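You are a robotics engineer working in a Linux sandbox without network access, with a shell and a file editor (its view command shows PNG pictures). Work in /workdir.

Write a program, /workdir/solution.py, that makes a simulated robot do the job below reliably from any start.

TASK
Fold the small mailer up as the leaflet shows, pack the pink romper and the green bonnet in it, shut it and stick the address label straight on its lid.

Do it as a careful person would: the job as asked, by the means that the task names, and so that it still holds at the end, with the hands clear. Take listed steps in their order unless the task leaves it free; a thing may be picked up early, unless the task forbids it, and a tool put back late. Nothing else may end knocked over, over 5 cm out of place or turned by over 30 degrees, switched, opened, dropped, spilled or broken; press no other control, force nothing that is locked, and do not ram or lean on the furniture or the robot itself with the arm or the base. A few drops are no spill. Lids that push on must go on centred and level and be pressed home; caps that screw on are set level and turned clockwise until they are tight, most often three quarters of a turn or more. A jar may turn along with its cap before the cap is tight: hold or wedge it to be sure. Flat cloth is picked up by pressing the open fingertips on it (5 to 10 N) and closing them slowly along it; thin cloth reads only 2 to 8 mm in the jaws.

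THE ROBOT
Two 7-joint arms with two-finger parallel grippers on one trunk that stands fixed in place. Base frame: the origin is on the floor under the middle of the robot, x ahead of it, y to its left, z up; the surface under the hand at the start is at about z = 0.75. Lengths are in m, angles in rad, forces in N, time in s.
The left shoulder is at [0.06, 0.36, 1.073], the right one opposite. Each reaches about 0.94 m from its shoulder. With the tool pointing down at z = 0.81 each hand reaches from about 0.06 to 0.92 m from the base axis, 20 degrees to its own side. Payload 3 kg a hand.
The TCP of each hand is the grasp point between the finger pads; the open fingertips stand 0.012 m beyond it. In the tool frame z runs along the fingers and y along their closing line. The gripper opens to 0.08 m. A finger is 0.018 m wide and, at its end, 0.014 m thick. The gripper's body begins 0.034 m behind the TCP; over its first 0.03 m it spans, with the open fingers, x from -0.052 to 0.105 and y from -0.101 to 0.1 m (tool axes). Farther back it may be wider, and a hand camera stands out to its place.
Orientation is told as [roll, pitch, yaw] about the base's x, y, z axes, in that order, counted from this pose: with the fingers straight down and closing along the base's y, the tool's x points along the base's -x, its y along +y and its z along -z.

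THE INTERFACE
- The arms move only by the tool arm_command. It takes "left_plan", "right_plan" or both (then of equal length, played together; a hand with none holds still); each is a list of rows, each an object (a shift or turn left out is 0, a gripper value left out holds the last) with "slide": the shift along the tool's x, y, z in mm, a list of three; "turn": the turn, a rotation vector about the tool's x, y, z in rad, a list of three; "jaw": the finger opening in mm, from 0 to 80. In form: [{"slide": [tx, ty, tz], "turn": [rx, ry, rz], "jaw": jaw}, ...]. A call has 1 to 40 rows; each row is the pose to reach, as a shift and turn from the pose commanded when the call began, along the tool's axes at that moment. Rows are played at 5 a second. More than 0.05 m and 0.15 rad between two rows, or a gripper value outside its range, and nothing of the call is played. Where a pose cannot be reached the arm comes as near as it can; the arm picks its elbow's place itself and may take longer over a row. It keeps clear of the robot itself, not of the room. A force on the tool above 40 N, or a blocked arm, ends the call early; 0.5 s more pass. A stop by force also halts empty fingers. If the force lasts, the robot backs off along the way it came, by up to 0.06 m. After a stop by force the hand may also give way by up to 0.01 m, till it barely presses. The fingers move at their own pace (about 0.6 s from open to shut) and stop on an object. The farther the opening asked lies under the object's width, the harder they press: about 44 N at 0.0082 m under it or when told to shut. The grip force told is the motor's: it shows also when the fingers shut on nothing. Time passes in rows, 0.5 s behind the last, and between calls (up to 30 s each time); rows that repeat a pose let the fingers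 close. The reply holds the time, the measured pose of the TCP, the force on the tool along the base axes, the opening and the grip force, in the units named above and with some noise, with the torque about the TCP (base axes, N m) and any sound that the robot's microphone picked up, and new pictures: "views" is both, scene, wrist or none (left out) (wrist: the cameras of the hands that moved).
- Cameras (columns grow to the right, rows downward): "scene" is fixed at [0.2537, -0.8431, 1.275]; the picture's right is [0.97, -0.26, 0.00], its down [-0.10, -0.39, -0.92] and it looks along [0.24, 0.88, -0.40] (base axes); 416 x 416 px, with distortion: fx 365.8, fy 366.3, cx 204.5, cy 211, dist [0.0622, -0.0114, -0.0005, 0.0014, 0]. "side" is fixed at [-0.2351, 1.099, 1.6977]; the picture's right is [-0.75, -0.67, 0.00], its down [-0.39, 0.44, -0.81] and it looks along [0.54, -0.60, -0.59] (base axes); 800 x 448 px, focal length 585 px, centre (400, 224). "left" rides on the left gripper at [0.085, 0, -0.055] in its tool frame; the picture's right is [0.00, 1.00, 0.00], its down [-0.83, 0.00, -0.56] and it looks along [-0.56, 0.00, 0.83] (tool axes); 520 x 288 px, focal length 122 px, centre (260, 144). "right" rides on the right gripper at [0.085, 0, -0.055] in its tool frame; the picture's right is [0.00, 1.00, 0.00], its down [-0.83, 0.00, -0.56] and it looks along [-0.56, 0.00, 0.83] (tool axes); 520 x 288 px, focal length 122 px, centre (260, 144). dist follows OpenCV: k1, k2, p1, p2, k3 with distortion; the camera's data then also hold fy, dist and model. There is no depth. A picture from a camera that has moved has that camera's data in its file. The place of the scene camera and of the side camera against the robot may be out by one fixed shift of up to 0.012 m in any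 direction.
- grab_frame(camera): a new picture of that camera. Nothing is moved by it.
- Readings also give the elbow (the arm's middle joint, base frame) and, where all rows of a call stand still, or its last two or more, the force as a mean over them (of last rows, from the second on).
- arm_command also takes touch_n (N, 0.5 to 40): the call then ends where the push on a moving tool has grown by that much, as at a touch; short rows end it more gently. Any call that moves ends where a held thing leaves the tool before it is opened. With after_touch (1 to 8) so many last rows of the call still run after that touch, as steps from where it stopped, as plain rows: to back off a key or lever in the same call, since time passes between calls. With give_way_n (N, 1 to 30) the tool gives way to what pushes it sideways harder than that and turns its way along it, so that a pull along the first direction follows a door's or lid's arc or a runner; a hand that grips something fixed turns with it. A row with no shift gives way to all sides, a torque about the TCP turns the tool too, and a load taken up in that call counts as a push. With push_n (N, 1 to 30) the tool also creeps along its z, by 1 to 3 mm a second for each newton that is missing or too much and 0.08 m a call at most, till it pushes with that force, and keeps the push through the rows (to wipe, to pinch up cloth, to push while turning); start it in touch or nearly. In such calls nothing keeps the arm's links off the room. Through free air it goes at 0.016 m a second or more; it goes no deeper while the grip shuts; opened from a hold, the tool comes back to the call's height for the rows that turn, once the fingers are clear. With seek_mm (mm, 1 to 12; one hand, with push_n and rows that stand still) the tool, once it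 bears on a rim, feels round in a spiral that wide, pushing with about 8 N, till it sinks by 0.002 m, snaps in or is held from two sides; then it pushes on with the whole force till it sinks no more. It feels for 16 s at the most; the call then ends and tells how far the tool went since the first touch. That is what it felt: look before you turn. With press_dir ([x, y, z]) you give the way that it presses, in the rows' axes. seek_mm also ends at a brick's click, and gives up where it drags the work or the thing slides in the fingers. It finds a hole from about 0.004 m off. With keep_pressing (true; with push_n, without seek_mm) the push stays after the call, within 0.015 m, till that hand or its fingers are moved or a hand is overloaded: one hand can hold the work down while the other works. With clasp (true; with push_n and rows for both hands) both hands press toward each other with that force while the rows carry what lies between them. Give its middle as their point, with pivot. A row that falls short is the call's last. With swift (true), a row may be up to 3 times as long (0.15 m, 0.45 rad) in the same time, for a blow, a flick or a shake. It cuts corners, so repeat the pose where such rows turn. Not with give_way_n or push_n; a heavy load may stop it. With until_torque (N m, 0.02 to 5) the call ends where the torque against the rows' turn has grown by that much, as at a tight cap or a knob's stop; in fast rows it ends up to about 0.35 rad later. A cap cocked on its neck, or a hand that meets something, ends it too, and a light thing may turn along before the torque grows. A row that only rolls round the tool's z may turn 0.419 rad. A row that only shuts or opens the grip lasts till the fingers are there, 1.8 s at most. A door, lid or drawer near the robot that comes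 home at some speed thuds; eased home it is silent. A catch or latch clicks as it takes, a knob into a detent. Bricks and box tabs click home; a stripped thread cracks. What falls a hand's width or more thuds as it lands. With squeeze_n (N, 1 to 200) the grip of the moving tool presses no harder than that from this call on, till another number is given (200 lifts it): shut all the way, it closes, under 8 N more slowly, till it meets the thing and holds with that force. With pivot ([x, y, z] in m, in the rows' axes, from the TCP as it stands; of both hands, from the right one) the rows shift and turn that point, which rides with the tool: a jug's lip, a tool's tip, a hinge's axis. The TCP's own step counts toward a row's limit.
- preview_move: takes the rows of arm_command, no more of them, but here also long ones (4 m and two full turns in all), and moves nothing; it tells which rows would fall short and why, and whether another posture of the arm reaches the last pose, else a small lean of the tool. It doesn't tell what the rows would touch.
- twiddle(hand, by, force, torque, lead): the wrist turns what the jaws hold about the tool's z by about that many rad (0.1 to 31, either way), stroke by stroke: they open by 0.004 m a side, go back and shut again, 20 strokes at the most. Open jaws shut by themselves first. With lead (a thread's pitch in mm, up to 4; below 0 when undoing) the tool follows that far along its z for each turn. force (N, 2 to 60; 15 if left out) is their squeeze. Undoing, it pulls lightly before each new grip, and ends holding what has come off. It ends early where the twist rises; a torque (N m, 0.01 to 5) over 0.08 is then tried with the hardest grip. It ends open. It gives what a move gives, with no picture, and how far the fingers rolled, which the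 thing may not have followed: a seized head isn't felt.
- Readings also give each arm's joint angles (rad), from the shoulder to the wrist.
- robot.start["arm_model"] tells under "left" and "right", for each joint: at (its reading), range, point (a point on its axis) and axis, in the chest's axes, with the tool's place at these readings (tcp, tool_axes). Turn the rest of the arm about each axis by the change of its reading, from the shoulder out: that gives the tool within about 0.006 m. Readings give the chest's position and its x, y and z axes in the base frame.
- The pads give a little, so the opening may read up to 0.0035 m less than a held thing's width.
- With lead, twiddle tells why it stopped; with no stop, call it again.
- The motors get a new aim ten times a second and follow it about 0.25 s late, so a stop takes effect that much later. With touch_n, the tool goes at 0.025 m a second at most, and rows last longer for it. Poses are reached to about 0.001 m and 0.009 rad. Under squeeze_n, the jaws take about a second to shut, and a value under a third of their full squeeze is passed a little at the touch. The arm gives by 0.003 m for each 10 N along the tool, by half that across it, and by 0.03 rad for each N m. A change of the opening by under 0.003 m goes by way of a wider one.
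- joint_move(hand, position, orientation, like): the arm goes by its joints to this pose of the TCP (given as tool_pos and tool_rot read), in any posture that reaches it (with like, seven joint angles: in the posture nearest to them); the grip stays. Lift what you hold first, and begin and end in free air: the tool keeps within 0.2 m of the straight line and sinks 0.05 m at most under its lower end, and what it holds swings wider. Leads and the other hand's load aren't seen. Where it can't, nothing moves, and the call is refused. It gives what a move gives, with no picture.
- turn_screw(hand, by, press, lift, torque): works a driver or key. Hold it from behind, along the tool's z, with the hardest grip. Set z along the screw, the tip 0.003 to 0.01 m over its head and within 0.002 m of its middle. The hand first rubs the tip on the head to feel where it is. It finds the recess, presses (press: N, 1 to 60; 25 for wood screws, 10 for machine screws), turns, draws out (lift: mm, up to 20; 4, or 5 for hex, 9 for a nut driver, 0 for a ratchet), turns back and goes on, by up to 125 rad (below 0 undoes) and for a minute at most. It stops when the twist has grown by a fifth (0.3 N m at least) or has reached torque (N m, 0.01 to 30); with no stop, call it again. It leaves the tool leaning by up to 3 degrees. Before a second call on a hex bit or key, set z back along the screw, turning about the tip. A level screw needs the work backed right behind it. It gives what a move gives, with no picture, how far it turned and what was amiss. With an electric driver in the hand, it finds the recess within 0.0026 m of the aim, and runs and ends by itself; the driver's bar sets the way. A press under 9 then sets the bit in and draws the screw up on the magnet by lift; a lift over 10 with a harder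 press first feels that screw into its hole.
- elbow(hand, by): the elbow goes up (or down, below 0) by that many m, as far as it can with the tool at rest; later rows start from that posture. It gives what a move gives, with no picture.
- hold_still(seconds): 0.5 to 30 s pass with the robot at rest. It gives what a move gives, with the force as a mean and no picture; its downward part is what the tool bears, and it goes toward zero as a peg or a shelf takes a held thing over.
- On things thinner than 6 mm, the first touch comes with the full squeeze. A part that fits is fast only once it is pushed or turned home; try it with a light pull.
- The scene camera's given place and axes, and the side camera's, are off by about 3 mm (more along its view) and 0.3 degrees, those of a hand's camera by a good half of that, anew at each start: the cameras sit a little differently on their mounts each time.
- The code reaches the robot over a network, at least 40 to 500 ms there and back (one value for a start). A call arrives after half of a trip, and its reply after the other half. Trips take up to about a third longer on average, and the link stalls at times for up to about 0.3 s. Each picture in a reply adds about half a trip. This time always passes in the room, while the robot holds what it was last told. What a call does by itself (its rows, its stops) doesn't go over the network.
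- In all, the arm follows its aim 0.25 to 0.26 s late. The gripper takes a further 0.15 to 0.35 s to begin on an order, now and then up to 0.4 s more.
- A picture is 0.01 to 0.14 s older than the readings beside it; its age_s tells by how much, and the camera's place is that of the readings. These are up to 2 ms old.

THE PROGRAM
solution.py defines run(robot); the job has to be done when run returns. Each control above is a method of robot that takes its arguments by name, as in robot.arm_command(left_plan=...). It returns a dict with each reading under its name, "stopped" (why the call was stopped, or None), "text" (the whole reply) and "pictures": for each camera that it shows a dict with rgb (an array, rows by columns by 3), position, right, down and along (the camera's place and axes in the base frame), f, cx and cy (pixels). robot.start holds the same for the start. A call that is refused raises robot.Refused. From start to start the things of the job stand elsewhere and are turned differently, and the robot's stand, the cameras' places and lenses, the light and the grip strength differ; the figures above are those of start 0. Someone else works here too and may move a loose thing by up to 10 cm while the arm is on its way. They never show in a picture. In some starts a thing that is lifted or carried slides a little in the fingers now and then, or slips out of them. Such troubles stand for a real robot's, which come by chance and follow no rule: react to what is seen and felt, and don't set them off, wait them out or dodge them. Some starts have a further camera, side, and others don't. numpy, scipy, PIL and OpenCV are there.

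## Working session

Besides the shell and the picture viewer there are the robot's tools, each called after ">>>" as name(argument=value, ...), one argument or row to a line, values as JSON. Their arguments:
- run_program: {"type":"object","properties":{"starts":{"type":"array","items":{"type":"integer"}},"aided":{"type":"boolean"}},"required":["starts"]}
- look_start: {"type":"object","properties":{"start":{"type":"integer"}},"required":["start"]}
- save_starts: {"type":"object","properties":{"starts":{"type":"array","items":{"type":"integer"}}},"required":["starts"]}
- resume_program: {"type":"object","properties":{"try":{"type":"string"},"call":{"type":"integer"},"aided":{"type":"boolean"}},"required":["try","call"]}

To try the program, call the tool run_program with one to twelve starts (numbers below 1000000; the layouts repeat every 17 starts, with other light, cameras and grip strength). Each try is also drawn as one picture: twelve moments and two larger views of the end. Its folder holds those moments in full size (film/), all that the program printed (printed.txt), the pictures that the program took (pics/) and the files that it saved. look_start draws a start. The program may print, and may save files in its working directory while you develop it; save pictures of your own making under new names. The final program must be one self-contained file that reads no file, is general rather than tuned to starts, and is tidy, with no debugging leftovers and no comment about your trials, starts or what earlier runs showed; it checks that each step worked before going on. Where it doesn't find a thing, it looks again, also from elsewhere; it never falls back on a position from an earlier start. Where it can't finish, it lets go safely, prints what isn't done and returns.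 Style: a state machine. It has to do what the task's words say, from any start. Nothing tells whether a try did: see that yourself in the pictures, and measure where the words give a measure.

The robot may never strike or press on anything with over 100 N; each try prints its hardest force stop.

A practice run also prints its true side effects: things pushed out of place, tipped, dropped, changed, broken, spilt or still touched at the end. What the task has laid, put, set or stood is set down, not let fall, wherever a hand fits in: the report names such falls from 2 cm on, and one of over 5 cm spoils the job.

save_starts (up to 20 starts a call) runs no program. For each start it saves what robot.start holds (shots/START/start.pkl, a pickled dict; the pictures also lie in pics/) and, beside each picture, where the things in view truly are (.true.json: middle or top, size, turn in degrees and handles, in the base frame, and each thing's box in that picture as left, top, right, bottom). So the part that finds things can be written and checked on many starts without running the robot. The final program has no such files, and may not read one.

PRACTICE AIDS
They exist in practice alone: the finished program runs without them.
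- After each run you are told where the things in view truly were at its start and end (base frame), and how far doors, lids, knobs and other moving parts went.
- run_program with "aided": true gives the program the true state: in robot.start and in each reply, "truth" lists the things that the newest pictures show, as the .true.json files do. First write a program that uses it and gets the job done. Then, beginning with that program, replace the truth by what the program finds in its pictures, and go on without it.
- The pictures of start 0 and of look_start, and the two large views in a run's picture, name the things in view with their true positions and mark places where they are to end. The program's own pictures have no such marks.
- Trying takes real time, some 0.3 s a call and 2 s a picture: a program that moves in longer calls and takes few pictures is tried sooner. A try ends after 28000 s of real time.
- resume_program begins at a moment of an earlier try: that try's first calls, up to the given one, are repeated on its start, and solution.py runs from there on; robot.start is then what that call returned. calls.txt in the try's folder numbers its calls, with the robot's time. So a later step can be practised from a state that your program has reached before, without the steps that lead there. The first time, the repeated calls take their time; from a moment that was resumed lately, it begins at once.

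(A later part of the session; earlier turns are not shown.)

>>> run_program(
  starts=[68,69,70,71,73,74,76,79,82,83,78,80],
  aided=true,
)

```text
start 68: the program ran to its end; ended at 858 s after 410 calls; force stops 0; side effects: none; picture: runs/081_start68/film.png
truly, at the start (base frame, m): small mailer middle [0.341, 0.1, 0.751], turned -88.0 degrees; pink romper middle [0.355, 0.414, 0.758], turned -3.0 degrees; small mailer inside top [0.345, 0.101, 0.753], turned -88.0 degrees; green bonnet middle [0.319, 0.537, 0.759], turned 48.0 degrees; address label middle [0.291, -0.298, 0.825], turned -80.0 degrees; small mailer right lid wing middle [0.505, -0.01, 0.751], turned to 0.0 degrees (shut 90.0, open 0.0); small mailer right back ear middle [0.424, -0.018, 0.751], turned to 0.0 degrees (shut 90.0, open 0.0); small mailer lid middle [0.501, 0.106, 0.751], turned to -0.0 degrees (shut 90.0, open 0.0); small mailer tuck flap middle [0.577, 0.109, 0.751], turned to -0.0 degrees (shut 90.0, open 0.0); small mailer back wall middle [0.422, 0.103, 0.751], turned to -0.0 degrees (shut 90.0, open 0.0); small mailer right outer wall middle [0.346, -0.036, 0.751], turned to -0.0 degrees (shut 90.0, open 0.0); small mailer right wall top middle [0.347, -0.071, 0.751], turned to -0.0 degrees (shut 90.0, open 0.0); small mailer right inner wall middle [0.348, -0.106, 0.751], turned to -0.0 degrees (shut 90.0, open 0.0); small mailer left lid wing middle [0.496, 0.222, 0.751], turned to 0.0 degrees (shut 90.0, open 0.0); bagged navy top middle [0.617, 0.527, 0.782], turned -88.0 degrees; small mailer left back ear middle [0.416, 0.224, 0.751], turned to 0.0 degrees (shut 90.0, open 0.0)
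truly, at the end (base frame, m): small mailer middle [0.553, 0.052, 0.751], turned -87.0 degrees; pink romper middle [0.557, 0.052, 0.76]; small mailer inside top [0.557, 0.053, 0.753], turned -87.0 degrees; green bonnet middle [0.532, 0.062, 0.77]; address label middle [0.554, 0.056, 0.816], turned -87.0 degrees; small mailer right wall top middle [0.558, -0.048, 0.817], turned to 85.2 degrees (shut 90.0, open 0.0); small mailer left wall top middle [0.548, 0.153, 0.817], turned to 87.0 degrees (shut 90.0, open 0.0); small mailer right outer wall middle [0.558, -0.051, 0.784], turned to 89.6 degrees (shut 90.0, open 0.0); small mailer right lid wing middle [0.561, -0.038, 0.791], turned to 92.5 degrees (shut 90.0, open 0.0); small mailer left lid wing middle [0.552, 0.145, 0.791], turned to 89.1 degrees (shut 90.0, open 0.0); small mailer right front ear middle [0.529, -0.049, 0.783], turned to 89.4 degrees (shut 90.0, open 0.0); small mailer right inner wall middle [0.557, -0.044, 0.785], turned to 94.1 degrees (shut 90.0, open 0.0); small mailer left outer wall middle [0.548, 0.156, 0.784], turned to 89.6 degrees (shut 90.0, open 0.0); small mailer left front ear middle [0.52, 0.151, 0.783], turned to 89.4 degrees (shut 90.0, open 0.0); small mailer left inner wall middle [0.548, 0.149, 0.785], turned to 92.3 degrees (shut 90.0, open 0.0); small mailer right back ear middle [0.585, -0.046, 0.782], turned to 89.4 degrees (shut 90.0, open 0.0)
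truly, parts that move: small mailer right lid wing turns from 90 (shut) to 0 (open) degrees: 0 at the start, -1.2 to 155.9 on the way, 92.5 at the end; small mailer right back ear turns from 90 (shut) to 0 (open) degrees: 0 at the start, -1.1 to 136.7 on the way, 89.4 at the end; small mailer lid turns from 90 (shut) to 0 (open) degrees: -0 at the start, -2.3 to 92.9 on the way, 92.8 at the end; small mailer tuck flap turns from 90 (shut) to 0 (open) degrees: -0 at the start, -0.5 to 116.8 on the way, 86.6 at the end; small mailer back wall turns from 90 (shut) to 0 (open) degrees: -0 at the start, -0 to 91.2 on the way, 90 at the end; small mailer right outer wall turns from 90 (shut) to 0 (open) degrees: -0 at the start, -0 to 90.4 on the way, 89.6 at the end; small mailer right wall top turns from 90 (shut) to 0 (open) degrees: -0 at the start, -0 to 94.7 on the way, 85.2 at the end; small mailer right inner wall turns from 90 (shut) to 0 (open) degrees: -0 at the start, -0 to 110.1 on the way, 94.1 at the end
The mailer is packed, shut and labelled.
END rub_label t=857 wall=2143

start 69: the program ran to its end; ended at 842 s after 398 calls; force stops 0; side effects: none; picture: runs/081_start69/film.png
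truly, at the start (base frame, m): small mailer middle [0.597, -0.05, 0.751], turned -90.0 degrees; pink romper middle [0.627, 0.27, 0.758], turned -7.0 degrees; small mailer inside top [0.601, -0.05, 0.753], turned -90.0 degrees; green bonnet middle [0.606, 0.399, 0.759], turned 82.0 degrees; address label middle [0.585, -0.407, 0.825], turned -111.0 degrees; small mailer left inner wall middle [0.597, 0.157, 0.751], turned to -0.0 degrees (shut 90.0, open 0.0); small mailer left wall top middle [0.597, 0.122, 0.751], turned to -0.0 degrees (shut 90.0, open 0.0); small mailer left outer wall middle [0.597, 0.086, 0.751], turned to -0.0 degrees (shut 90.0, open 0.0); small mailer left front ear middle [0.518, 0.071, 0.751], turned to -0.0 degrees (shut 90.0, open 0.0); small mailer left back ear middle [0.676, 0.071, 0.751], turned to 0.0 degrees (shut 90.0, open 0.0); small mailer right front ear middle [0.518, -0.171, 0.751], turned to -0.0 degrees (shut 90.0, open 0.0); small mailer right outer wall middle [0.597, -0.186, 0.751], turned to -0.0 degrees (shut 90.0, open 0.0); small mailer right wall top middle [0.597, -0.222, 0.751], turned to -0.0 degrees (shut 90.0, open 0.0); small mailer front wall middle [0.516, -0.05, 0.751], turned to 0.0 degrees (shut 90.0, open 0.0); small mailer right inner wall middle [0.597, -0.257, 0.751], turned to -0.0 degrees (shut 90.0, open 0.0); small mailer left lid wing middle [0.757, 0.066, 0.751], turned to 0.0 degrees (shut 90.0, open 0.0)
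truly, at the end (base frame, m): small mailer middle [0.557, -0.022, 0.751], turned -90.0 degrees; pink romper middle [0.552, -0.024, 0.76]; small mailer inside top [0.561, -0.022, 0.753], turned -90.0 degrees; green bonnet middle [0.548, -0.028, 0.777]; address label middle [0.555, -0.018, 0.816], turned -90.0 degrees; small mailer right wall top middle [0.558, -0.122, 0.817], turned to 83.6 degrees (shut 90.0, open 0.0); small mailer left wall top middle [0.557, 0.078, 0.817], turned to 85.4 degrees (shut 90.0, open 0.0); small mailer right lid wing middle [0.562, -0.114, 0.791], turned to 89.2 degrees (shut 90.0, open 0.0); small mailer right front ear middle [0.526, -0.122, 0.785], turned to 89.4 degrees (shut 90.0, open 0.0); small mailer right outer wall middle [0.558, -0.125, 0.784], turned to 89.6 degrees (shut 90.0, open 0.0); small mailer left lid wing middle [0.561, 0.071, 0.791], turned to 89.1 degrees (shut 90.0, open 0.0); small mailer left outer wall middle [0.557, 0.082, 0.784], turned to 89.6 degrees (shut 90.0, open 0.0); small mailer right inner wall middle [0.558, -0.118, 0.786], turned to 95.7 degrees (shut 90.0, open 0.0); small mailer left front ear middle [0.525, 0.078, 0.785], turned to 89.4 degrees (shut 90.0, open 0.0); small mailer left inner wall middle [0.557, 0.075, 0.785], turned to 93.9 degrees (shut 90.0, open 0.0); small mailer right back ear middle [0.586, -0.122, 0.783], turned to 89.4 degrees (shut 90.0, open 0.0)
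truly, parts that move: small mailer left inner wall turns from 90 (shut) to 0 (open) degrees: -0 at the start, -0 to 110.5 on the way, 93.9 at the end; small mailer left wall top turns from 90 (shut) to 0 (open) degrees: -0 at the start, -0.8 to 99 on the way, 85.4 at the end; small mailer left outer wall turns from 90 (shut) to 0 (open) degrees: -0 at the start, -0 to 90.4 on the way, 89.6 at the end; small mailer left front ear turns from 90 (shut) to 0 (open) degrees: -0 at the start, -3.9 to 140.2 on the way, 89.4 at the end; small mailer left back ear turns from 90 (shut) to 0 (open) degrees: 0 at the start, -3.6 to 142.2 on the way, 89.4 at the end; small mailer right front ear turns from 90 (shut) to 0 (open) degrees: -0 at the start, -5.2 to 140.6 on the way, 89.4 at the end; small mailer right outer wall turns from 90 (shut) to 0 (open) degrees: -0 at the start, -0 to 90.4 on the way, 89.6 at the end; small mailer right wall top turns from 90 (shut) to 0 (open) degrees: -0 at the start, -0 to 94.5 on the way, 83.6 at the end
The mailer is packed, shut and labelled.
END rub_label t=841 wall=2081

start 70: the program ran to its end; ended at 1155 s after 484 calls; force stops 0; side effects: none; picture: runs/081_start70/film.png
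truly, at the start (base frame, m): small mailer middle [0.414, 0.099, 0.751], turned -93.0 degrees; pink romper middle [0.357, 0.588, 0.758], turned -171.0 degrees; small mailer inside top [0.417, 0.099, 0.753], turned -93.0 degrees; green bonnet middle [0.404, 0.462, 0.759], turned -26.0 degrees; address label middle [0.356, -0.254, 0.825], turned -96.0 degrees; small mailer right lid wing middle [0.567, -0.024, 0.751], turned to 0.0 degrees (shut 90.0, open 0.0); small mailer tuck flap middle [0.649, 0.087, 0.751], turned to -0.0 degrees (shut 90.0, open 0.0); small mailer lid middle [0.574, 0.091, 0.751], turned to -0.0 degrees (shut 90.0, open 0.0); small mailer right back ear middle [0.487, -0.026, 0.751], turned to 0.0 degrees (shut 90.0, open 0.0); front flap middle [0.929, 0.165, 0.877], turned to 0.0 degrees (shut 0.0, open 90.0); small mailer back wall middle [0.495, 0.095, 0.751], turned to -0.0 degrees (shut 90.0, open 0.0); small mailer left inner wall middle [0.424, 0.306, 0.751], turned to -0.0 degrees (shut 90.0, open 0.0); mailer leaflet middle [1.04, 0.108, 1.05], turned -90.0 degrees; small mailer left lid wing middle [0.579, 0.207, 0.751], turned to 0.0 degrees (shut 90.0, open 0.0); bagged navy top middle [0.667, 0.527, 0.782], turned -88.0 degrees; front flap middle [0.923, 0.166, 0.793], turned to 0.0 degrees (shut 0.0, open 90.0)
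truly, at the end (base frame, m): small mailer middle [0.552, 0.051, 0.752], turned -88.0 degrees; pink romper middle [0.545, 0.031, 0.76]; green bonnet middle [0.531, 0.049, 0.774]; address label middle [0.551, 0.054, 0.816], turned -87.0 degrees; small mailer left wall top middle [0.548, 0.151, 0.817], turned to 85.3 degrees (shut 90.0, open 0.0); small mailer right wall top middle [0.556, -0.049, 0.817], turned to 84.3 degrees (shut 90.0, open 0.0); small mailer left lid wing middle [0.552, 0.144, 0.791], turned to 89.1 degrees (shut 90.0, open 0.0); small mailer right lid wing middle [0.559, -0.041, 0.791], turned to 89.1 degrees (shut 90.0, open 0.0); small mailer left outer wall middle [0.548, 0.155, 0.784], turned to 89.6 degrees (shut 90.0, open 0.0); small mailer right outer wall middle [0.556, -0.052, 0.784], turned to 89.6 degrees (shut 90.0, open 0.0); small mailer left front ear middle [0.519, 0.15, 0.783], turned to 89.4 degrees (shut 90.0, open 0.0); small mailer right inner wall middle [0.556, -0.045, 0.786], turned to 95.1 degrees (shut 90.0, open 0.0); small mailer left inner wall middle [0.548, 0.148, 0.785], turned to 94.0 degrees (shut 90.0, open 0.0); small mailer right front ear middle [0.528, -0.05, 0.783], turned to 89.4 degrees (shut 90.0, open 0.0); small mailer right back ear middle [0.583, -0.048, 0.783], turned to 89.4 degrees (shut 90.0, open 0.0); small mailer left back ear middle [0.575, 0.152, 0.783], turned to 89.4 degrees (shut 90.0, open 0.0)
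truly, parts that move: small mailer right lid wing turns from 90 (shut) to 0 (open) degrees: 0 at the start, -0.8 to 149 on the way, 89.1 at the end; small mailer tuck flap turns from 90 (shut) to 0 (open) degrees: -0 at the start, -0.1 to 117.3 on the way, 86.1 at the end; small mailer lid turns from 90 (shut) to 0 (open) degrees: -0 at the start, -1.2 to 93.3 on the way, 93.3 at the end; small mailer right back ear turns from 90 (shut) to 0 (open) degrees: 0 at the start, -1.2 to 136.6 on the way, 89.4 at the end; front flap turns from 0 (shut) to 90 (open) degrees: 0 at the start, 0 to 0 on the way, 0 at the end; small mailer back wall turns from 90 (shut) to 0 (open) degrees: -0 at the start, -0 to 91.2 on the way, 89.6 at the end; small mailer left inner wall turns from 90 (shut) to 0 (open) degrees: -0 at the start, -0 to 110.7 on the way, 94 at the end; small mailer left lid wing turns from 90 (shut) to 0 (open) degrees: 0 at the start, 0 to 140.5 on the way, 89.1 at the end
TROUBLE pack_bonnet 262 the green garment could not be picked up
Could not pack the bonnet: the green garment could not be picked up.
TROUBLE pack_bonnet 298 the green garment could not be picked up
Could not pack the bonnet: the green garment could not be picked up.
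The mailer is packed, shut and labelled.
END rub_label t=1152 wall=2621

start 71: the program ran to its end; ended at 966 s after 411 calls; force stops 0; side effects: none; picture: runs/081_start71/film.png
truly, at the start (base frame, m): small mailer middle [0.397, -0.1, 0.751], turned -90.0 degrees; pink romper middle [0.43, 0.205, 0.758], turned 0.0 degrees; small mailer inside top [0.401, -0.1, 0.753], turned -90.0 degrees; green bonnet middle [0.431, 0.336, 0.759], turned -73.0 degrees; address label middle [0.355, -0.489, 0.825], turned -83.0 degrees; bagged navy top middle [0.667, 0.327, 0.782], turned -88.0 degrees; bagged checked shirt middle [0.722, 0.341, 0.763], turned -89.0 degrees; small mailer left lid wing middle [0.557, 0.016, 0.751], turned to 0.0 degrees (shut 90.0, open 0.0); label feeder middle [0.397, -0.483, 0.787], turned -83.0 degrees; front flap middle [0.92, 0.333, 1.045], turned to 0.0 degrees (shut 0.0, open 90.0); small mailer left back ear middle [0.476, 0.021, 0.751], turned to 0.0 degrees (shut 90.0, open 0.0); small mailer left inner wall middle [0.397, 0.107, 0.751], turned to -0.0 degrees (shut 90.0, open 0.0); front flap middle [0.922, 0.337, 0.961], turned to 0.0 degrees (shut 0.0, open 90.0); small mailer right lid wing middle [0.557, -0.216, 0.751], turned to 0.0 degrees (shut 90.0, open 0.0); bagged light blue top middle [0.629, -0.572, 0.798], turned -88.0 degrees; small mailer right inner wall middle [0.397, -0.307, 0.751], turned to -0.0 degrees (shut 90.0, open 0.0)
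truly, at the end (base frame, m): small mailer middle [0.549, -0.031, 0.751], turned -88.0 degrees; pink romper middle [0.548, -0.035, 0.76]; small mailer inside top [0.553, -0.031, 0.753], turned -88.0 degrees; green bonnet middle [0.542, -0.037, 0.775]; address label middle [0.549, -0.028, 0.816], turned -87.0 degrees; small mailer right wall top middle [0.553, -0.131, 0.817], turned to 83.3 degrees (shut 90.0, open 0.0); small mailer left wall top middle [0.545, 0.069, 0.817], turned to 87.8 degrees (shut 90.0, open 0.0); small mailer right outer wall middle [0.553, -0.134, 0.784], turned to 89.6 degrees (shut 90.0, open 0.0); small mailer right lid wing middle [0.559, -0.122, 0.791], turned to 92.1 degrees (shut 90.0, open 0.0); small mailer right front ear middle [0.521, -0.132, 0.785], turned to 89.4 degrees (shut 90.0, open 0.0); small mailer right inner wall middle [0.553, -0.127, 0.786], turned to 96.0 degrees (shut 90.0, open 0.0); small mailer left lid wing middle [0.551, 0.062, 0.791], turned to 89.1 degrees (shut 90.0, open 0.0); small mailer left outer wall middle [0.544, 0.073, 0.784], turned to 89.5 degrees (shut 90.0, open 0.0); small mailer left front ear middle [0.513, 0.068, 0.785], turned to 89.3 degrees (shut 90.0, open 0.0); small mailer left inner wall middle [0.545, 0.065, 0.785], turned to 91.6 degrees (shut 90.0, open 0.0); small mailer right back ear middle [0.581, -0.13, 0.783], turned to 89.4 degrees (shut 90.0, open 0.0)
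truly, parts that move: small mailer left lid wing turns from 90 (shut) to 0 (open) degrees: 0 at the start, 0 to 142.8 on the way, 89.1 at the end; front flap turns from 0 (shut) to 90 (open) degrees: 0 at the start, 0 to 0 on the way, 0 at the end; small mailer left back ear turns from 90 (shut) to 0 (open) degrees: 0 at the start, -3.5 to 137.1 on the way, 89.4 at the end; small mailer left inner wall turns from 90 (shut) to 0 (open) degrees: -0 at the start, -0 to 110.6 on the way, 91.6 at the end; front flap turns from 0 (shut) to 90 (open) degrees: 0 at the start, 0 to 0 on the way, 0 at the end; small mailer right lid wing turns from 90 (shut) to 0 (open) degrees: 0 at the start, -1.5 to 156.2 on the way, 92.1 at the end; small mailer right inner wall turns from 90 (shut) to 0 (open) degrees: -0 at the start, -0 to 110 on the way, 96 at the end; small mailer left wall top turns from 90 (shut) to 0 (open) degrees: -0 at the start, -0.9 to 99.2 on the way, 87.8 at the end
The mailer is packed, shut and labelled.
END rub_label t=963 wall=2363

start 73: the program ran to its end; ended at 833 s after 400 calls; force stops 0; side effects: none; picture: runs/081_start73/film.png
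truly, at the start (base frame, m): small mailer middle [0.547, -0.1, 0.751], turned -90.0 degrees; pink romper middle [0.591, 0.241, 0.758], turned 6.0 degrees; small mailer inside top [0.551, -0.1, 0.753], turned -90.0 degrees; green bonnet middle [0.513, 0.367, 0.759], turned -85.0 degrees; address label middle [0.547, -0.46, 0.825], turned -90.0 degrees; small mailer right wall top middle [0.547, -0.272, 0.751], turned to -0.0 degrees (shut 90.0, open 0.0); small mailer right outer wall middle [0.547, -0.236, 0.751], turned to -0.0 degrees (shut 90.0, open 0.0); small mailer right inner wall middle [0.547, -0.307, 0.751], turned to -0.0 degrees (shut 90.0, open 0.0); small mailer right back ear middle [0.626, -0.221, 0.751], turned to 0.0 degrees (shut 90.0, open 0.0); small mailer right front ear middle [0.467, -0.221, 0.751], turned to -0.0 degrees (shut 90.0, open 0.0); label feeder middle [0.59, -0.46, 0.787], turned -90.0 degrees; small mailer right lid wing middle [0.707, -0.216, 0.751], turned to 0.0 degrees (shut 90.0, open 0.0); small mailer front wall middle [0.466, -0.1, 0.751], turned to 0.0 degrees (shut 90.0, open 0.0); small mailer back wall middle [0.628, -0.1, 0.751], turned to -0.0 degrees (shut 90.0, open 0.0); small mailer left inner wall middle [0.547, 0.107, 0.751], turned to -0.0 degrees (shut 90.0, open 0.0); small mailer lid middle [0.707, -0.1, 0.751], turned to -0.0 degrees (shut 90.0, open 0.0)
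truly, at the end (base frame, m): small mailer middle [0.553, -0.027, 0.751], turned -89.0 degrees; pink romper middle [0.548, -0.031, 0.76]; small mailer inside top [0.557, -0.027, 0.753], turned -89.0 degrees; green bonnet middle [0.559, -0.034, 0.776]; address label middle [0.552, -0.024, 0.816], turned -89.0 degrees; small mailer right wall top middle [0.554, -0.127, 0.817], turned to 88.1 degrees (shut 90.0, open 0.0); small mailer left wall top middle [0.552, 0.073, 0.816], turned to 90.6 degrees (shut 90.0, open 0.0); small mailer right lid wing middle [0.558, -0.119, 0.791], turned to 89.1 degrees (shut 90.0, open 0.0); small mailer right outer wall middle [0.554, -0.13, 0.784], turned to 89.6 degrees (shut 90.0, open 0.0); small mailer right front ear middle [0.523, -0.127, 0.785], turned to 89.4 degrees (shut 90.0, open 0.0); small mailer left lid wing middle [0.556, 0.066, 0.791], turned to 89.1 degrees (shut 90.0, open 0.0); small mailer left outer wall middle [0.552, 0.077, 0.784], turned to 89.6 degrees (shut 90.0, open 0.0); small mailer left front ear middle [0.521, 0.073, 0.785], turned to 89.4 degrees (shut 90.0, open 0.0); small mailer right inner wall middle [0.554, -0.123, 0.785], turned to 91.3 degrees (shut 90.0, open 0.0); small mailer left inner wall middle [0.552, 0.07, 0.785], turned to 88.8 degrees (shut 90.0, open 0.0); small mailer right back ear middle [0.582, -0.127, 0.783], turned to 89.4 degrees (shut 90.0, open 0.0)
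truly, parts that move: small mailer right wall top turns from 90 (shut) to 0 (open) degrees: -0 at the start, -0 to 92.2 on the way, 88.1 at the end; small mailer right outer wall turns from 90 (shut) to 0 (open) degrees: -0 at the start, -0 to 90.4 on the way, 89.6 at the end; small mailer right inner wall turns from 90 (shut) to 0 (open) degrees: -0 at the start, -0 to 109.9 on the way, 91.3 at the end; small mailer right back ear turns from 90 (shut) to 0 (open) degrees: 0 at the start, -1.1 to 139.2 on the way, 89.4 at the end; small mailer right front ear turns from 90 (shut) to 0 (open) degrees: -0 at the start, -4.9 to 138.8 on the way, 89.4 at the end; small mailer right lid wing turns from 90 (shut) to 0 (open) degrees: 0 at the start, -1.5 to 146.9 on the way, 89.1 at the end; small mailer front wall turns from 90 (shut) to 0 (open) degrees: 0 at the start, 0 to 137.2 on the way, 83 at the end; small mailer back wall turns from 90 (shut) to 0 (open) degrees: -0 at the start, -0 to 137 on the way, 89.7 at the end
The mailer is packed, shut and labelled.
END rub_label t=832 wall=2093

start 74: the program ran to its end; ended at 967 s after 401 calls; force stops 0; side effects: none; picture: runs/081_start74/film.png
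truly, at the start (base frame, m): small mailer middle [0.597, -0.05, 0.751], turned -90.0 degrees; pink romper middle [0.614, 0.282, 0.758], turned 1.0 degrees; small mailer inside top [0.601, -0.05, 0.753], turned -90.0 degrees; green bonnet middle [0.558, 0.395, 0.759], turned -156.0 degrees; address label middle [0.546, -0.403, 0.825], turned -114.0 degrees; label feeder middle [0.585, -0.42, 0.787], turned -114.0 degrees; small mailer right inner wall middle [0.597, -0.257, 0.751], turned to -0.0 degrees (shut 90.0, open 0.0); small mailer right wall top middle [0.597, -0.222, 0.751], turned to -0.0 degrees (shut 90.0, open 0.0); small mailer left inner wall middle [0.597, 0.157, 0.751], turned to -0.0 degrees (shut 90.0, open 0.0); small mailer right outer wall middle [0.597, -0.186, 0.751], turned to -0.0 degrees (shut 90.0, open 0.0); small mailer left wall top middle [0.597, 0.122, 0.751], turned to -0.0 degrees (shut 90.0, open 0.0); small mailer right back ear middle [0.676, -0.171, 0.751], turned to 0.0 degrees (shut 90.0, open 0.0); small mailer right front ear middle [0.518, -0.171, 0.751], turned to -0.0 degrees (shut 90.0, open 0.0); small mailer left front ear middle [0.518, 0.071, 0.751], turned to -0.0 degrees (shut 90.0, open 0.0); small mailer left outer wall middle [0.597, 0.086, 0.751], turned to -0.0 degrees (shut 90.0, open 0.0); small mailer right lid wing middle [0.757, -0.166, 0.751], turned to 0.0 degrees (shut 90.0, open 0.0)
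truly, at the end (base frame, m): small mailer middle [0.549, -0.023, 0.751], turned -88.0 degrees; pink romper middle [0.551, -0.034, 0.76]; small mailer inside top [0.553, -0.023, 0.753], turned -88.0 degrees; green bonnet middle [0.548, -0.03, 0.778]; address label middle [0.549, -0.022, 0.816], turned -87.0 degrees; small mailer right wall top middle [0.553, -0.124, 0.817], turned to 84.9 degrees (shut 90.0, open 0.0); small mailer left wall top middle [0.545, 0.077, 0.817], turned to 88.9 degrees (shut 90.0, open 0.0); small mailer right outer wall middle [0.554, -0.127, 0.784], turned to 89.6 degrees (shut 90.0, open 0.0); small mailer right lid wing middle [0.557, -0.114, 0.791], turned to 92.1 degrees (shut 90.0, open 0.0); small mailer left lid wing middle [0.549, 0.069, 0.791], turned to 89.1 degrees (shut 90.0, open 0.0); small mailer left outer wall middle [0.545, 0.08, 0.784], turned to 89.6 degrees (shut 90.0, open 0.0); small mailer right front ear middle [0.523, -0.125, 0.784], turned to 89.4 degrees (shut 90.0, open 0.0); small mailer right inner wall middle [0.553, -0.12, 0.785], turned to 94.4 degrees (shut 90.0, open 0.0); small mailer left front ear middle [0.515, 0.075, 0.784], turned to 89.4 degrees (shut 90.0, open 0.0); small mailer left inner wall middle [0.545, 0.073, 0.785], turned to 90.5 degrees (shut 90.0, open 0.0); small mailer left back ear middle [0.573, 0.078, 0.783], turned to 89.4 degrees (shut 90.0, open 0.0)
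truly, parts that move: small mailer right inner wall turns from 90 (shut) to 0 (open) degrees: -0 at the start, -0 to 112 on the way, 94.4 at the end; small mailer right wall top turns from 90 (shut) to 0 (open) degrees: -0 at the start, -0 to 93.3 on the way, 84.9 at the end; small mailer left inner wall turns from 90 (shut) to 0 (open) degrees: -0 at the start, -0 to 111 on the way, 90.5 at the end; small mailer right outer wall turns from 90 (shut) to 0 (open) degrees: -0 at the start, -0.1 to 90.4 on the way, 89.6 at the end; small mailer left wall top turns from 90 (shut) to 0 (open) degrees: -0 at the start, -0.8 to 98.8 on the way, 88.9 at the end; small mailer right back ear turns from 90 (shut) to 0 (open) degrees: 0 at the start, -1.2 to 135.1 on the way, 89.4 at the end; small mailer right front ear turns from 90 (shut) to 0 (open) degrees: -0 at the start, -4.3 to 138 on the way, 89.4 at the end; small mailer left front ear turns from 90 (shut) to 0 (open) degrees: -0 at the start, -3.4 to 139.4 on the way, 89.4 at the end
The mailer is packed, shut and labelled.
END rub_label t=964 wall=2337

start 76: the program ran to its end; ended at 882 s after 411 calls; force stops 0; side effects: none; picture: runs/081_start76/film.png
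truly, at the start (base frame, m): small mailer middle [0.397, -0.05, 0.751], turned -90.0 degrees; pink romper middle [0.436, 0.263, 0.758], turned 5.0 degrees; small mailer inside top [0.401, -0.05, 0.753], turned -90.0 degrees; green bonnet middle [0.399, 0.399, 0.759], turned 95.0 degrees; address label middle [0.387, -0.438, 0.825], turned -104.0 degrees; small mailer left inner wall middle [0.397, 0.157, 0.751], turned to -0.0 degrees (shut 90.0, open 0.0); small mailer left wall top middle [0.397, 0.122, 0.751], turned to -0.0 degrees (shut 90.0, open 0.0); small mailer left back ear middle [0.476, 0.071, 0.751], turned to 0.0 degrees (shut 90.0, open 0.0); small mailer left outer wall middle [0.397, 0.086, 0.751], turned to -0.0 degrees (shut 90.0, open 0.0); small mailer left lid wing middle [0.557, 0.066, 0.751], turned to 0.0 degrees (shut 90.0, open 0.0); small mailer left front ear middle [0.318, 0.071, 0.751], turned to -0.0 degrees (shut 90.0, open 0.0); small mailer right lid wing middle [0.557, -0.166, 0.751], turned to 0.0 degrees (shut 90.0, open 0.0); bagged navy top middle [0.667, 0.377, 0.782], turned -88.0 degrees; small mailer right back ear middle [0.476, -0.171, 0.751], turned to 0.0 degrees (shut 90.0, open 0.0); small mailer back wall middle [0.478, -0.05, 0.751], turned to -0.0 degrees (shut 90.0, open 0.0); small mailer lid middle [0.557, -0.05, 0.751], turned to -0.0 degrees (shut 90.0, open 0.0)
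truly, at the end (base frame, m): small mailer middle [0.545, -0.03, 0.751], turned -86.0 degrees; pink romper middle [0.547, -0.031, 0.76]; green bonnet middle [0.547, -0.034, 0.775]; address label middle [0.551, -0.025, 0.817], turned -87.0 degrees; small mailer right wall top middle [0.552, -0.13, 0.817], turned to 82.5 degrees (shut 90.0, open 0.0); small mailer left wall top middle [0.538, 0.07, 0.817], turned to 88.5 degrees (shut 90.0, open 0.0); small mailer right lid wing middle [0.559, -0.121, 0.791], turned to 90.0 degrees (shut 90.0, open 0.0); small mailer right outer wall middle [0.552, -0.133, 0.784], turned to 89.6 degrees (shut 90.0, open 0.0); small mailer right inner wall middle [0.552, -0.126, 0.786], turned to 96.8 degrees (shut 90.0, open 0.0); small mailer right front ear middle [0.524, -0.132, 0.783], turned to 89.4 degrees (shut 90.0, open 0.0); small mailer left lid wing middle [0.546, 0.063, 0.791], turned to 89.1 degrees (shut 90.0, open 0.0); small mailer left outer wall middle [0.538, 0.073, 0.784], turned to 89.5 degrees (shut 90.0, open 0.0); small mailer left inner wall middle [0.538, 0.066, 0.785], turned to 90.9 degrees (shut 90.0, open 0.0); small mailer left front ear middle [0.51, 0.068, 0.783], turned to 89.4 degrees (shut 90.0, open 0.0); small mailer left back ear middle [0.567, 0.072, 0.784], turned to 89.4 degrees (shut 90.0, open 0.0); small mailer lid middle [0.551, -0.03, 0.815], turned to 96.0 degrees (shut 90.0, open 0.0)
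truly, parts that move: small mailer left inner wall turns from 90 (shut) to 0 (open) degrees: -0 at the start, -0 to 111.6 on the way, 90.9 at the end; small mailer left wall top turns from 90 (shut) to 0 (open) degrees: -0 at the start, -0.9 to 99.2 on the way, 88.5 at the end; small mailer left back ear turns from 90 (shut) to 0 (open) degrees: 0 at the start, -4 to 141.2 on the way, 89.4 at the end; small mailer left outer wall turns from 90 (shut) to 0 (open) degrees: -0 at the start, -0 to 90.4 on the way, 89.5 at the end; small mailer left lid wing turns from 90 (shut) to 0 (open) degrees: 0 at the start, 0 to 142.1 on the way, 89.1 at the end; small mailer left front ear turns from 90 (shut) to 0 (open) degrees: -0 at the start, -3.6 to 145.9 on the way, 89.4 at the end; small mailer right lid wing turns from 90 (shut) to 0 (open) degrees: 0 at the start, -0.1 to 152.6 on the way, 90 at the end; small mailer right back ear turns from 90 (shut) to 0 (open) degrees: 0 at the start, -1.1 to 133.9 on the way, 89.4 at the end
The mailer is packed, shut and labelled.
END rub_label t=881 wall=2140

start 79: the program ran to its end; ended at 1035 s after 413 calls; force stops 0; side effects: none; picture: runs/081_start79/film.png
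truly, at the start (base frame, m): small mailer middle [0.389, 0.1, 0.751], turned -87.0 degrees; pink romper middle [0.433, 0.437, 0.758], turned -7.0 degrees; small mailer inside top [0.393, 0.1, 0.753], turned -87.0 degrees; green bonnet middle [0.399, 0.561, 0.759], turned 134.0 degrees; address label middle [0.381, -0.284, 0.825], turned -77.0 degrees; bagged navy top middle [0.667, 0.527, 0.782], turned -88.0 degrees; small mailer left inner wall middle [0.377, 0.307, 0.751], turned to -0.0 degrees (shut 90.0, open 0.0); small mailer right lid wing middle [0.555, -0.006, 0.751], turned to 0.0 degrees (shut 90.0, open 0.0); small mailer lid middle [0.549, 0.11, 0.751], turned to 0.0 degrees (shut 90.0, open 0.0); small mailer tuck flap middle [0.625, 0.114, 0.751], turned to -0.0 degrees (shut 90.0, open 0.0); small mailer right back ear middle [0.475, -0.016, 0.751], turned to 0.0 degrees (shut 90.0, open 0.0); small mailer back wall middle [0.47, 0.105, 0.751], turned to -0.0 degrees (shut 90.0, open 0.0); small mailer left wall top middle [0.379, 0.272, 0.751], turned to -0.0 degrees (shut 90.0, open 0.0); small mailer right outer wall middle [0.397, -0.036, 0.751], turned to -0.0 degrees (shut 90.0, open 0.0); small mailer left outer wall middle [0.381, 0.236, 0.751], turned to -0.0 degrees (shut 90.0, open 0.0); small mailer left lid wing middle [0.541, 0.225, 0.751], turned to 0.0 degrees (shut 90.0, open 0.0)
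truly, at the end (base frame, m): small mailer middle [0.553, 0.058, 0.751], turned -89.0 degrees; pink romper middle [0.557, 0.052, 0.76]; small mailer inside top [0.557, 0.058, 0.753], turned -89.0 degrees; green bonnet middle [0.545, 0.069, 0.773]; address label middle [0.555, 0.061, 0.816], turned -88.0 degrees; small mailer right wall top middle [0.555, -0.043, 0.817], turned to 84.9 degrees (shut 90.0, open 0.0); small mailer left wall top middle [0.551, 0.158, 0.817], turned to 89.3 degrees (shut 90.0, open 0.0); small mailer right outer wall middle [0.555, -0.046, 0.784], turned to 89.6 degrees (shut 90.0, open 0.0); small mailer right lid wing middle [0.56, -0.032, 0.791], turned to 94.4 degrees (shut 90.0, open 0.0); small mailer left lid wing middle [0.557, 0.15, 0.791], turned to 89.1 degrees (shut 90.0, open 0.0); small mailer left outer wall middle [0.551, 0.161, 0.784], turned to 89.5 degrees (shut 90.0, open 0.0); small mailer right front ear middle [0.526, -0.043, 0.784], turned to 89.4 degrees (shut 90.0, open 0.0); small mailer right inner wall middle [0.555, -0.039, 0.785], turned to 94.5 degrees (shut 90.0, open 0.0); small mailer left front ear middle [0.522, 0.157, 0.784], turned to 89.4 degrees (shut 90.0, open 0.0); small mailer left inner wall middle [0.551, 0.154, 0.785], turned to 90.0 degrees (shut 90.0, open 0.0); small mailer right back ear middle [0.583, -0.042, 0.783], turned to 89.4 degrees (shut 90.0, open 0.0)
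truly, parts that move: small mailer left inner wall turns from 90 (shut) to 0 (open) degrees: -0 at the start, -0 to 109.7 on the way, 90 at the end; small mailer right lid wing turns from 90 (shut) to 0 (open) degrees: 0 at the start, -1.5 to 159.5 on the way, 94.4 at the end; small mailer lid turns from 90 (shut) to 0 (open) degrees: 0 at the start, -2.2 to 94.9 on the way, 94.9 at the end; small mailer tuck flap turns from 90 (shut) to 0 (open) degrees: -0 at the start, -1 to 114 on the way, 84.3 at the end; small mailer right back ear turns from 90 (shut) to 0 (open) degrees: 0 at the start, -1.1 to 131.4 on the way, 89.4 at the end; small mailer back wall turns from 90 (shut) to 0 (open) degrees: -0 at the start, -0 to 91.2 on the way, 87.9 at the end; small mailer left wall top turns from 90 (shut) to 0 (open) degrees: -0 at the start, -0.8 to 99.1 on the way, 89.3 at the end; small mailer right outer wall turns from 90 (shut) to 0 (open) degrees: -0 at the start, -0 to 90.4 on the way, 89.6 at the end
The mailer is packed, shut and labelled.
END rub_label t=1032 wall=2506

start 82: the program ran to its end; ended at 890 s after 417 calls; force stops 0; side effects: none; picture: runs/081_start82/film.png
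truly, at the start (base frame, m): small mailer middle [0.395, -0.05, 0.751], turned -90.0 degrees; pink romper middle [0.43, 0.255, 0.758], turned 0.0 degrees; small mailer inside top [0.399, -0.05, 0.753], turned -90.0 degrees; green bonnet middle [0.389, 0.383, 0.759], turned -106.0 degrees; address label middle [0.357, -0.414, 0.825], turned -98.0 degrees; small mailer right back ear middle [0.475, -0.171, 0.751], turned to 0.0 degrees (shut 90.0, open 0.0); small mailer right lid wing middle [0.555, -0.164, 0.751], turned to 0.0 degrees (shut 90.0, open 0.0); small mailer right outer wall middle [0.396, -0.186, 0.751], turned to -0.0 degrees (shut 90.0, open 0.0); small mailer back wall middle [0.476, -0.049, 0.751], turned to -0.0 degrees (shut 90.0, open 0.0); small mailer right wall top middle [0.396, -0.222, 0.751], turned to -0.0 degrees (shut 90.0, open 0.0); small mailer lid middle [0.555, -0.049, 0.751], turned to -0.0 degrees (shut 90.0, open 0.0); small mailer right inner wall middle [0.396, -0.257, 0.751], turned to -0.0 degrees (shut 90.0, open 0.0); small mailer right front ear middle [0.316, -0.172, 0.751], turned to -0.0 degrees (shut 90.0, open 0.0); small mailer tuck flap middle [0.631, -0.048, 0.751], turned to -0.0 degrees (shut 90.0, open 0.0); small mailer front wall middle [0.314, -0.051, 0.751], turned to 0.0 degrees (shut 90.0, open 0.0); bagged navy top middle [0.667, 0.377, 0.782], turned -88.0 degrees
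truly, at the end (base frame, m): small mailer middle [0.552, -0.025, 0.751], turned -88.0 degrees; pink romper middle [0.562, -0.024, 0.76]; small mailer inside top [0.556, -0.025, 0.753], turned -88.0 degrees; green bonnet middle [0.556, -0.028, 0.776]; address label middle [0.552, -0.023, 0.816], turned -88.0 degrees; small mailer right wall top middle [0.556, -0.125, 0.817], turned to 88.5 degrees (shut 90.0, open 0.0); small mailer left wall top middle [0.549, 0.075, 0.817], turned to 89.5 degrees (shut 90.0, open 0.0); small mailer right lid wing middle [0.56, -0.117, 0.791], turned to 90.6 degrees (shut 90.0, open 0.0); small mailer right outer wall middle [0.556, -0.129, 0.784], turned to 89.5 degrees (shut 90.0, open 0.0); small mailer right front ear middle [0.525, -0.126, 0.784], turned to 89.4 degrees (shut 90.0, open 0.0); small mailer left lid wing middle [0.554, 0.067, 0.791], turned to 89.1 degrees (shut 90.0, open 0.0); small mailer left outer wall middle [0.549, 0.078, 0.784], turned to 89.5 degrees (shut 90.0, open 0.0); small mailer right inner wall middle [0.556, -0.122, 0.785], turned to 90.8 degrees (shut 90.0, open 0.0); small mailer left front ear middle [0.518, 0.074, 0.784], turned to 89.4 degrees (shut 90.0, open 0.0); small mailer left inner wall middle [0.549, 0.071, 0.785], turned to 89.9 degrees (shut 90.0, open 0.0); small mailer right back ear middle [0.584, -0.124, 0.783], turned to 89.4 degrees (shut 90.0, open 0.0)
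truly, parts that move: small mailer right back ear turns from 90 (shut) to 0 (open) degrees: 0 at the start, -1.2 to 138.5 on the way, 89.4 at the end; small mailer right lid wing turns from 90 (shut) to 0 (open) degrees: 0 at the start, -1.3 to 152.4 on the way, 90.6 at the end; small mailer right outer wall turns from 90 (shut) to 0 (open) degrees: -0 at the start, -0 to 90.4 on the way, 89.5 at the end; small mailer back wall turns from 90 (shut) to 0 (open) degrees: -0 at the start, -0 to 132.8 on the way, 88.7 at the end; small mailer right wall top turns from 90 (shut) to 0 (open) degrees: -0 at the start, -0 to 94.4 on the way, 88.5 at the end; small mailer lid turns from 90 (shut) to 0 (open) degrees: -0 at the start, -2.4 to 94.1 on the way, 94.1 at the end; small mailer right inner wall turns from 90 (shut) to 0 (open) degrees: -0 at the start, -0 to 111.1 on the way, 90.8 at the end; small mailer right front ear turns from 90 (shut) to 0 (open) degrees: -0 at the start, -5.5 to 137.9 on the way, 89.4 at the end
The mailer is packed, shut and labelled.
END rub_label t=889 wall=2204

start 83: the program ran to its end; ended at 837 s after 399 calls; force stops 0; side effects: none; picture: runs/081_start83/film.png
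truly, at the start (base frame, m): small mailer middle [0.597, -0.05, 0.751], turned -90.0 degrees; pink romper middle [0.623, 0.268, 0.758], turned 0.0 degrees; small mailer inside top [0.601, -0.05, 0.753], turned -90.0 degrees; green bonnet middle [0.571, 0.374, 0.759], turned 162.0 degrees; address label middle [0.584, -0.423, 0.825], turned -94.0 degrees; small mailer right front ear middle [0.518, -0.171, 0.751], turned to -0.0 degrees (shut 90.0, open 0.0); small mailer right wall top middle [0.597, -0.222, 0.751], turned to -0.0 degrees (shut 90.0, open 0.0); small mailer right inner wall middle [0.597, -0.257, 0.751], turned to -0.0 degrees (shut 90.0, open 0.0); small mailer right outer wall middle [0.597, -0.186, 0.751], turned to -0.0 degrees (shut 90.0, open 0.0); small mailer left inner wall middle [0.597, 0.157, 0.751], turned to -0.0 degrees (shut 90.0, open 0.0); small mailer left front ear middle [0.518, 0.071, 0.751], turned to -0.0 degrees (shut 90.0, open 0.0); small mailer left wall top middle [0.597, 0.122, 0.751], turned to -0.0 degrees (shut 90.0, open 0.0); small mailer front wall middle [0.516, -0.05, 0.751], turned to 0.0 degrees (shut 90.0, open 0.0); small mailer left outer wall middle [0.597, 0.086, 0.751], turned to -0.0 degrees (shut 90.0, open 0.0); small mailer right back ear middle [0.676, -0.171, 0.751], turned to 0.0 degrees (shut 90.0, open 0.0); label feeder middle [0.627, -0.426, 0.787], turned -94.0 degrees
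truly, at the end (base frame, m): small mailer middle [0.554, -0.025, 0.751], turned -88.0 degrees; pink romper middle [0.558, -0.025, 0.76]; small mailer inside top [0.558, -0.025, 0.753], turned -88.0 degrees; green bonnet middle [0.571, -0.03, 0.773]; address label middle [0.555, -0.021, 0.816], turned -89.0 degrees; small mailer right wall top middle [0.557, -0.125, 0.817], turned to 83.8 degrees (shut 90.0, open 0.0); small mailer left wall top middle [0.552, 0.075, 0.816], turned to 90.8 degrees (shut 90.0, open 0.0); small mailer right lid wing middle [0.561, -0.117, 0.791], turned to 89.1 degrees (shut 90.0, open 0.0); small mailer right outer wall middle [0.557, -0.129, 0.784], turned to 89.6 degrees (shut 90.0, open 0.0); small mailer right front ear middle [0.526, -0.126, 0.785], turned to 89.4 degrees (shut 90.0, open 0.0); small mailer right inner wall middle [0.557, -0.121, 0.786], turned to 95.6 degrees (shut 90.0, open 0.0); small mailer left lid wing middle [0.556, 0.067, 0.791], turned to 89.1 degrees (shut 90.0, open 0.0); small mailer left outer wall middle [0.552, 0.078, 0.784], turned to 89.6 degrees (shut 90.0, open 0.0); small mailer left front ear middle [0.521, 0.074, 0.785], turned to 89.4 degrees (shut 90.0, open 0.0); small mailer left inner wall middle [0.552, 0.071, 0.785], turned to 88.6 degrees (shut 90.0, open 0.0); small mailer right back ear middle [0.585, -0.124, 0.783], turned to 89.4 degrees (shut 90.0, open 0.0)
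truly, parts that move: small mailer right front ear turns from 90 (shut) to 0 (open) degrees: -0 at the start, -5.8 to 146 on the way, 89.4 at the end; small mailer right wall top turns from 90 (shut) to 0 (open) degrees: -0 at the start, -0 to 91.7 on the way, 83.8 at the end; small mailer right inner wall turns from 90 (shut) to 0 (open) degrees: -0 at the start, -0 to 110.3 on the way, 95.6 at the end; small mailer right outer wall turns from 90 (shut) to 0 (open) degrees: -0 at the start, -0 to 90.4 on the way, 89.6 at the end; small mailer left inner wall turns from 90 (shut) to 0 (open) degrees: -0 at the start, -0 to 111.7 on the way, 88.6 at the end; small mailer left front ear turns from 90 (shut) to 0 (open) degrees: -0 at the start, -3.9 to 145.5 on the way, 89.4 at the end; small mailer left wall top turns from 90 (shut) to 0 (open) degrees: -0 at the start, -0.8 to 98.2 on the way, 90.8 at the end; small mailer front wall turns from 90 (shut) to 0 (open) degrees: 0 at the start, 0 to 137.7 on the way, 83.1 at the end
The mailer is packed, shut and labelled.
END rub_label t=836 wall=2032

start 78: the program ran to its end; ended at 974 s after 409 calls; force stops 0; side effects: none; picture: runs/081_start78/film.png
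truly, at the start (base frame, m): small mailer middle [0.347, 0.1, 0.751], turned -90.0 degrees; pink romper middle [0.339, 0.425, 0.758], turned -15.0 degrees; small mailer inside top [0.351, 0.1, 0.753], turned -90.0 degrees; green bonnet middle [0.352, 0.58, 0.759], turned -179.0 degrees; address label middle [0.293, -0.284, 0.825], turned -71.0 degrees; small mailer lid middle [0.507, 0.1, 0.751], turned to -0.0 degrees (shut 90.0, open 0.0); small mailer back wall middle [0.428, 0.1, 0.751], turned to -0.0 degrees (shut 90.0, open 0.0); small mailer right lid wing middle [0.507, -0.016, 0.751], turned to 0.0 degrees (shut 90.0, open 0.0); small mailer right back ear middle [0.426, -0.021, 0.751], turned to 0.0 degrees (shut 90.0, open 0.0); small mailer tuck flap middle [0.583, 0.1, 0.751], turned to -0.0 degrees (shut 90.0, open 0.0); small mailer left inner wall middle [0.347, 0.307, 0.751], turned to -0.0 degrees (shut 90.0, open 0.0); small mailer left lid wing middle [0.507, 0.216, 0.751], turned to 0.0 degrees (shut 90.0, open 0.0); small mailer left wall top middle [0.347, 0.272, 0.751], turned to -0.0 degrees (shut 90.0, open 0.0); small mailer left back ear middle [0.426, 0.221, 0.751], turned to 0.0 degrees (shut 90.0, open 0.0); small mailer right outer wall middle [0.347, -0.036, 0.751], turned to -0.0 degrees (shut 90.0, open 0.0); small mailer left outer wall middle [0.347, 0.236, 0.751], turned to -0.0 degrees (shut 90.0, open 0.0)
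truly, at the end (base frame, m): small mailer middle [0.552, 0.059, 0.751], turned -90.0 degrees; pink romper middle [0.546, 0.061, 0.76]; small mailer inside top [0.556, 0.059, 0.753], turned -90.0 degrees; green bonnet middle [0.539, 0.053, 0.776]; address label middle [0.552, 0.061, 0.816], turned -90.0 degrees; small mailer right wall top middle [0.553, -0.041, 0.817], turned to 83.2 degrees (shut 90.0, open 0.0); small mailer left wall top middle [0.552, 0.159, 0.817], turned to 86.9 degrees (shut 90.0, open 0.0); small mailer right lid wing middle [0.558, -0.033, 0.791], turned to 89.1 degrees (shut 90.0, open 0.0); small mailer right outer wall middle [0.553, -0.045, 0.784], turned to 89.6 degrees (shut 90.0, open 0.0); small mailer left lid wing middle [0.557, 0.151, 0.791], turned to 89.1 degrees (shut 90.0, open 0.0); small mailer left outer wall middle [0.552, 0.163, 0.784], turned to 89.6 degrees (shut 90.0, open 0.0); small mailer right front ear middle [0.522, -0.041, 0.784], turned to 89.4 degrees (shut 90.0, open 0.0); small mailer left front ear middle [0.521, 0.159, 0.784], turned to 89.4 degrees (shut 90.0, open 0.0); small mailer right inner wall middle [0.553, -0.037, 0.786], turned to 96.1 degrees (shut 90.0, open 0.0); small mailer left inner wall middle [0.552, 0.155, 0.785], turned to 92.4 degrees (shut 90.0, open 0.0); small mailer right back ear middle [0.581, -0.041, 0.783], turned to 89.4 degrees (shut 90.0, open 0.0)
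truly, parts that move: small mailer lid turns from 90 (shut) to 0 (open) degrees: -0 at the start, -2.6 to 94.4 on the way, 94.4 at the end; small mailer back wall turns from 90 (shut) to 0 (open) degrees: -0 at the start, -0 to 91.2 on the way, 88.4 at the end; small mailer right lid wing turns from 90 (shut) to 0 (open) degrees: 0 at the start, -1.5 to 149.1 on the way, 89.1 at the end; small mailer right back ear turns from 90 (shut) to 0 (open) degrees: 0 at the start, -1.2 to 134 on the way, 89.4 at the end; small mailer tuck flap turns from 90 (shut) to 0 (open) degrees: -0 at the start, -0.7 to 115.4 on the way, 84.8 at the end; small mailer left inner wall turns from 90 (shut) to 0 (open) degrees: -0 at the start, -0 to 111.3 on the way, 92.4 at the end; small mailer left lid wing turns from 90 (shut) to 0 (open) degrees: 0 at the start, 0 to 145.4 on the way, 89.1 at the end; small mailer left wall top turns from 90 (shut) to 0 (open) degrees: -0 at the start, -0.7 to 99.2 on the way, 86.9 at the end
The mailer is packed, shut and labelled.
END rub_label t=972 wall=2317

start 80: the program ran to its end; ended at 886 s after 410 calls; force stops 0; side effects: none; picture: runs/081_start80/film.png
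truly, at the start (base frame, m): small mailer middle [0.387, -0.051, 0.751], turned -92.0 degrees; pink romper middle [0.401, 0.274, 0.758], turned -14.0 degrees; small mailer inside top [0.391, -0.051, 0.753], turned -92.0 degrees; green bonnet middle [0.379, 0.412, 0.759], turned -113.0 degrees; address label middle [0.389, -0.431, 0.825], turned -92.0 degrees; bagged navy top middle [0.667, 0.377, 0.782], turned -88.0 degrees; bagged checked shirt middle [0.722, 0.391, 0.763], turned -89.0 degrees; front flap middle [0.92, 0.383, 1.045], turned to 0.0 degrees (shut 0.0, open 90.0); small mailer right lid wing middle [0.543, -0.172, 0.751], turned to 0.0 degrees (shut 90.0, open 0.0); front flap middle [0.922, 0.387, 0.961], turned to 0.0 degrees (shut 0.0, open 90.0); front flap middle [0.925, 0.373, 1.129], turned to 0.0 degrees (shut 0.0, open 90.0); small mailer tuck flap middle [0.624, -0.059, 0.751], turned to -0.0 degrees (shut 90.0, open 0.0); small mailer lid middle [0.548, -0.056, 0.751], turned to -0.0 degrees (shut 90.0, open 0.0); front flap middle [0.919, 0.356, 1.212], turned to 0.0 degrees (shut 0.0, open 90.0); small mailer right back ear middle [0.463, -0.174, 0.751], turned to 0.0 degrees (shut 90.0, open 0.0); front flap middle [0.928, 0.39, 0.877], turned to 0.0 degrees (shut 0.0, open 90.0)
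truly, at the end (base frame, m): small mailer middle [0.552, -0.022, 0.751], turned -89.0 degrees; pink romper middle [0.56, -0.023, 0.76]; small mailer inside top [0.556, -0.022, 0.753], turned -89.0 degrees; green bonnet middle [0.555, -0.03, 0.776]; address label middle [0.553, -0.019, 0.816], turned -88.0 degrees; small mailer right wall top middle [0.554, -0.122, 0.817], turned to 88.0 degrees (shut 90.0, open 0.0); small mailer left wall top middle [0.55, 0.078, 0.817], turned to 87.0 degrees (shut 90.0, open 0.0); small mailer right lid wing middle [0.559, -0.114, 0.791], turned to 89.3 degrees (shut 90.0, open 0.0); small mailer right outer wall middle [0.554, -0.126, 0.784], turned to 89.5 degrees (shut 90.0, open 0.0); small mailer left lid wing middle [0.555, 0.07, 0.791], turned to 89.1 degrees (shut 90.0, open 0.0); small mailer left outer wall middle [0.55, 0.081, 0.784], turned to 89.6 degrees (shut 90.0, open 0.0); small mailer right front ear middle [0.525, -0.123, 0.784], turned to 89.4 degrees (shut 90.0, open 0.0); small mailer right inner wall middle [0.554, -0.119, 0.785], turned to 91.3 degrees (shut 90.0, open 0.0); small mailer left front ear middle [0.521, 0.077, 0.784], turned to 89.4 degrees (shut 90.0, open 0.0); small mailer left inner wall middle [0.55, 0.074, 0.785], turned to 92.4 degrees (shut 90.0, open 0.0); small mailer right back ear middle [0.582, -0.122, 0.783], turned to 89.4 degrees (shut 90.0, open 0.0)
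truly, parts that move: front flap turns from 0 (shut) to 90 (open) degrees: 0 at the start, 0 to 0 on the way, 0 at the end; small mailer right lid wing turns from 90 (shut) to 0 (open) degrees: 0 at the start, -1.5 to 150.9 on the way, 89.3 at the end; front flap turns from 0 (shut) to 90 (open) degrees: 0 at the start, 0 to 0 on the way, 0 at the end; front flap turns from 0 (shut) to 90 (open) degrees: 0 at the start, 0 to 0 on the way, 0 at the end; small mailer tuck flap turns from 90 (shut) to 0 (open) degrees: -0 at the start, -1.2 to 115.3 on the way, 85.1 at the end; small mailer lid turns from 90 (shut) to 0 (open) degrees: -0 at the start, -2.2 to 94.2 on the way, 94.2 at the end; front flap turns from 0 (shut) to 90 (open) degrees: 0 at the start, 0 to 0 on the way, 0 at the end; small mailer right back ear turns from 90 (shut) to 0 (open) degrees: 0 at the start, -1.2 to 138.2 on the way, 89.4 at the end
The mailer is packed, shut and labelled.
END rub_label t=885 wall=2215
```

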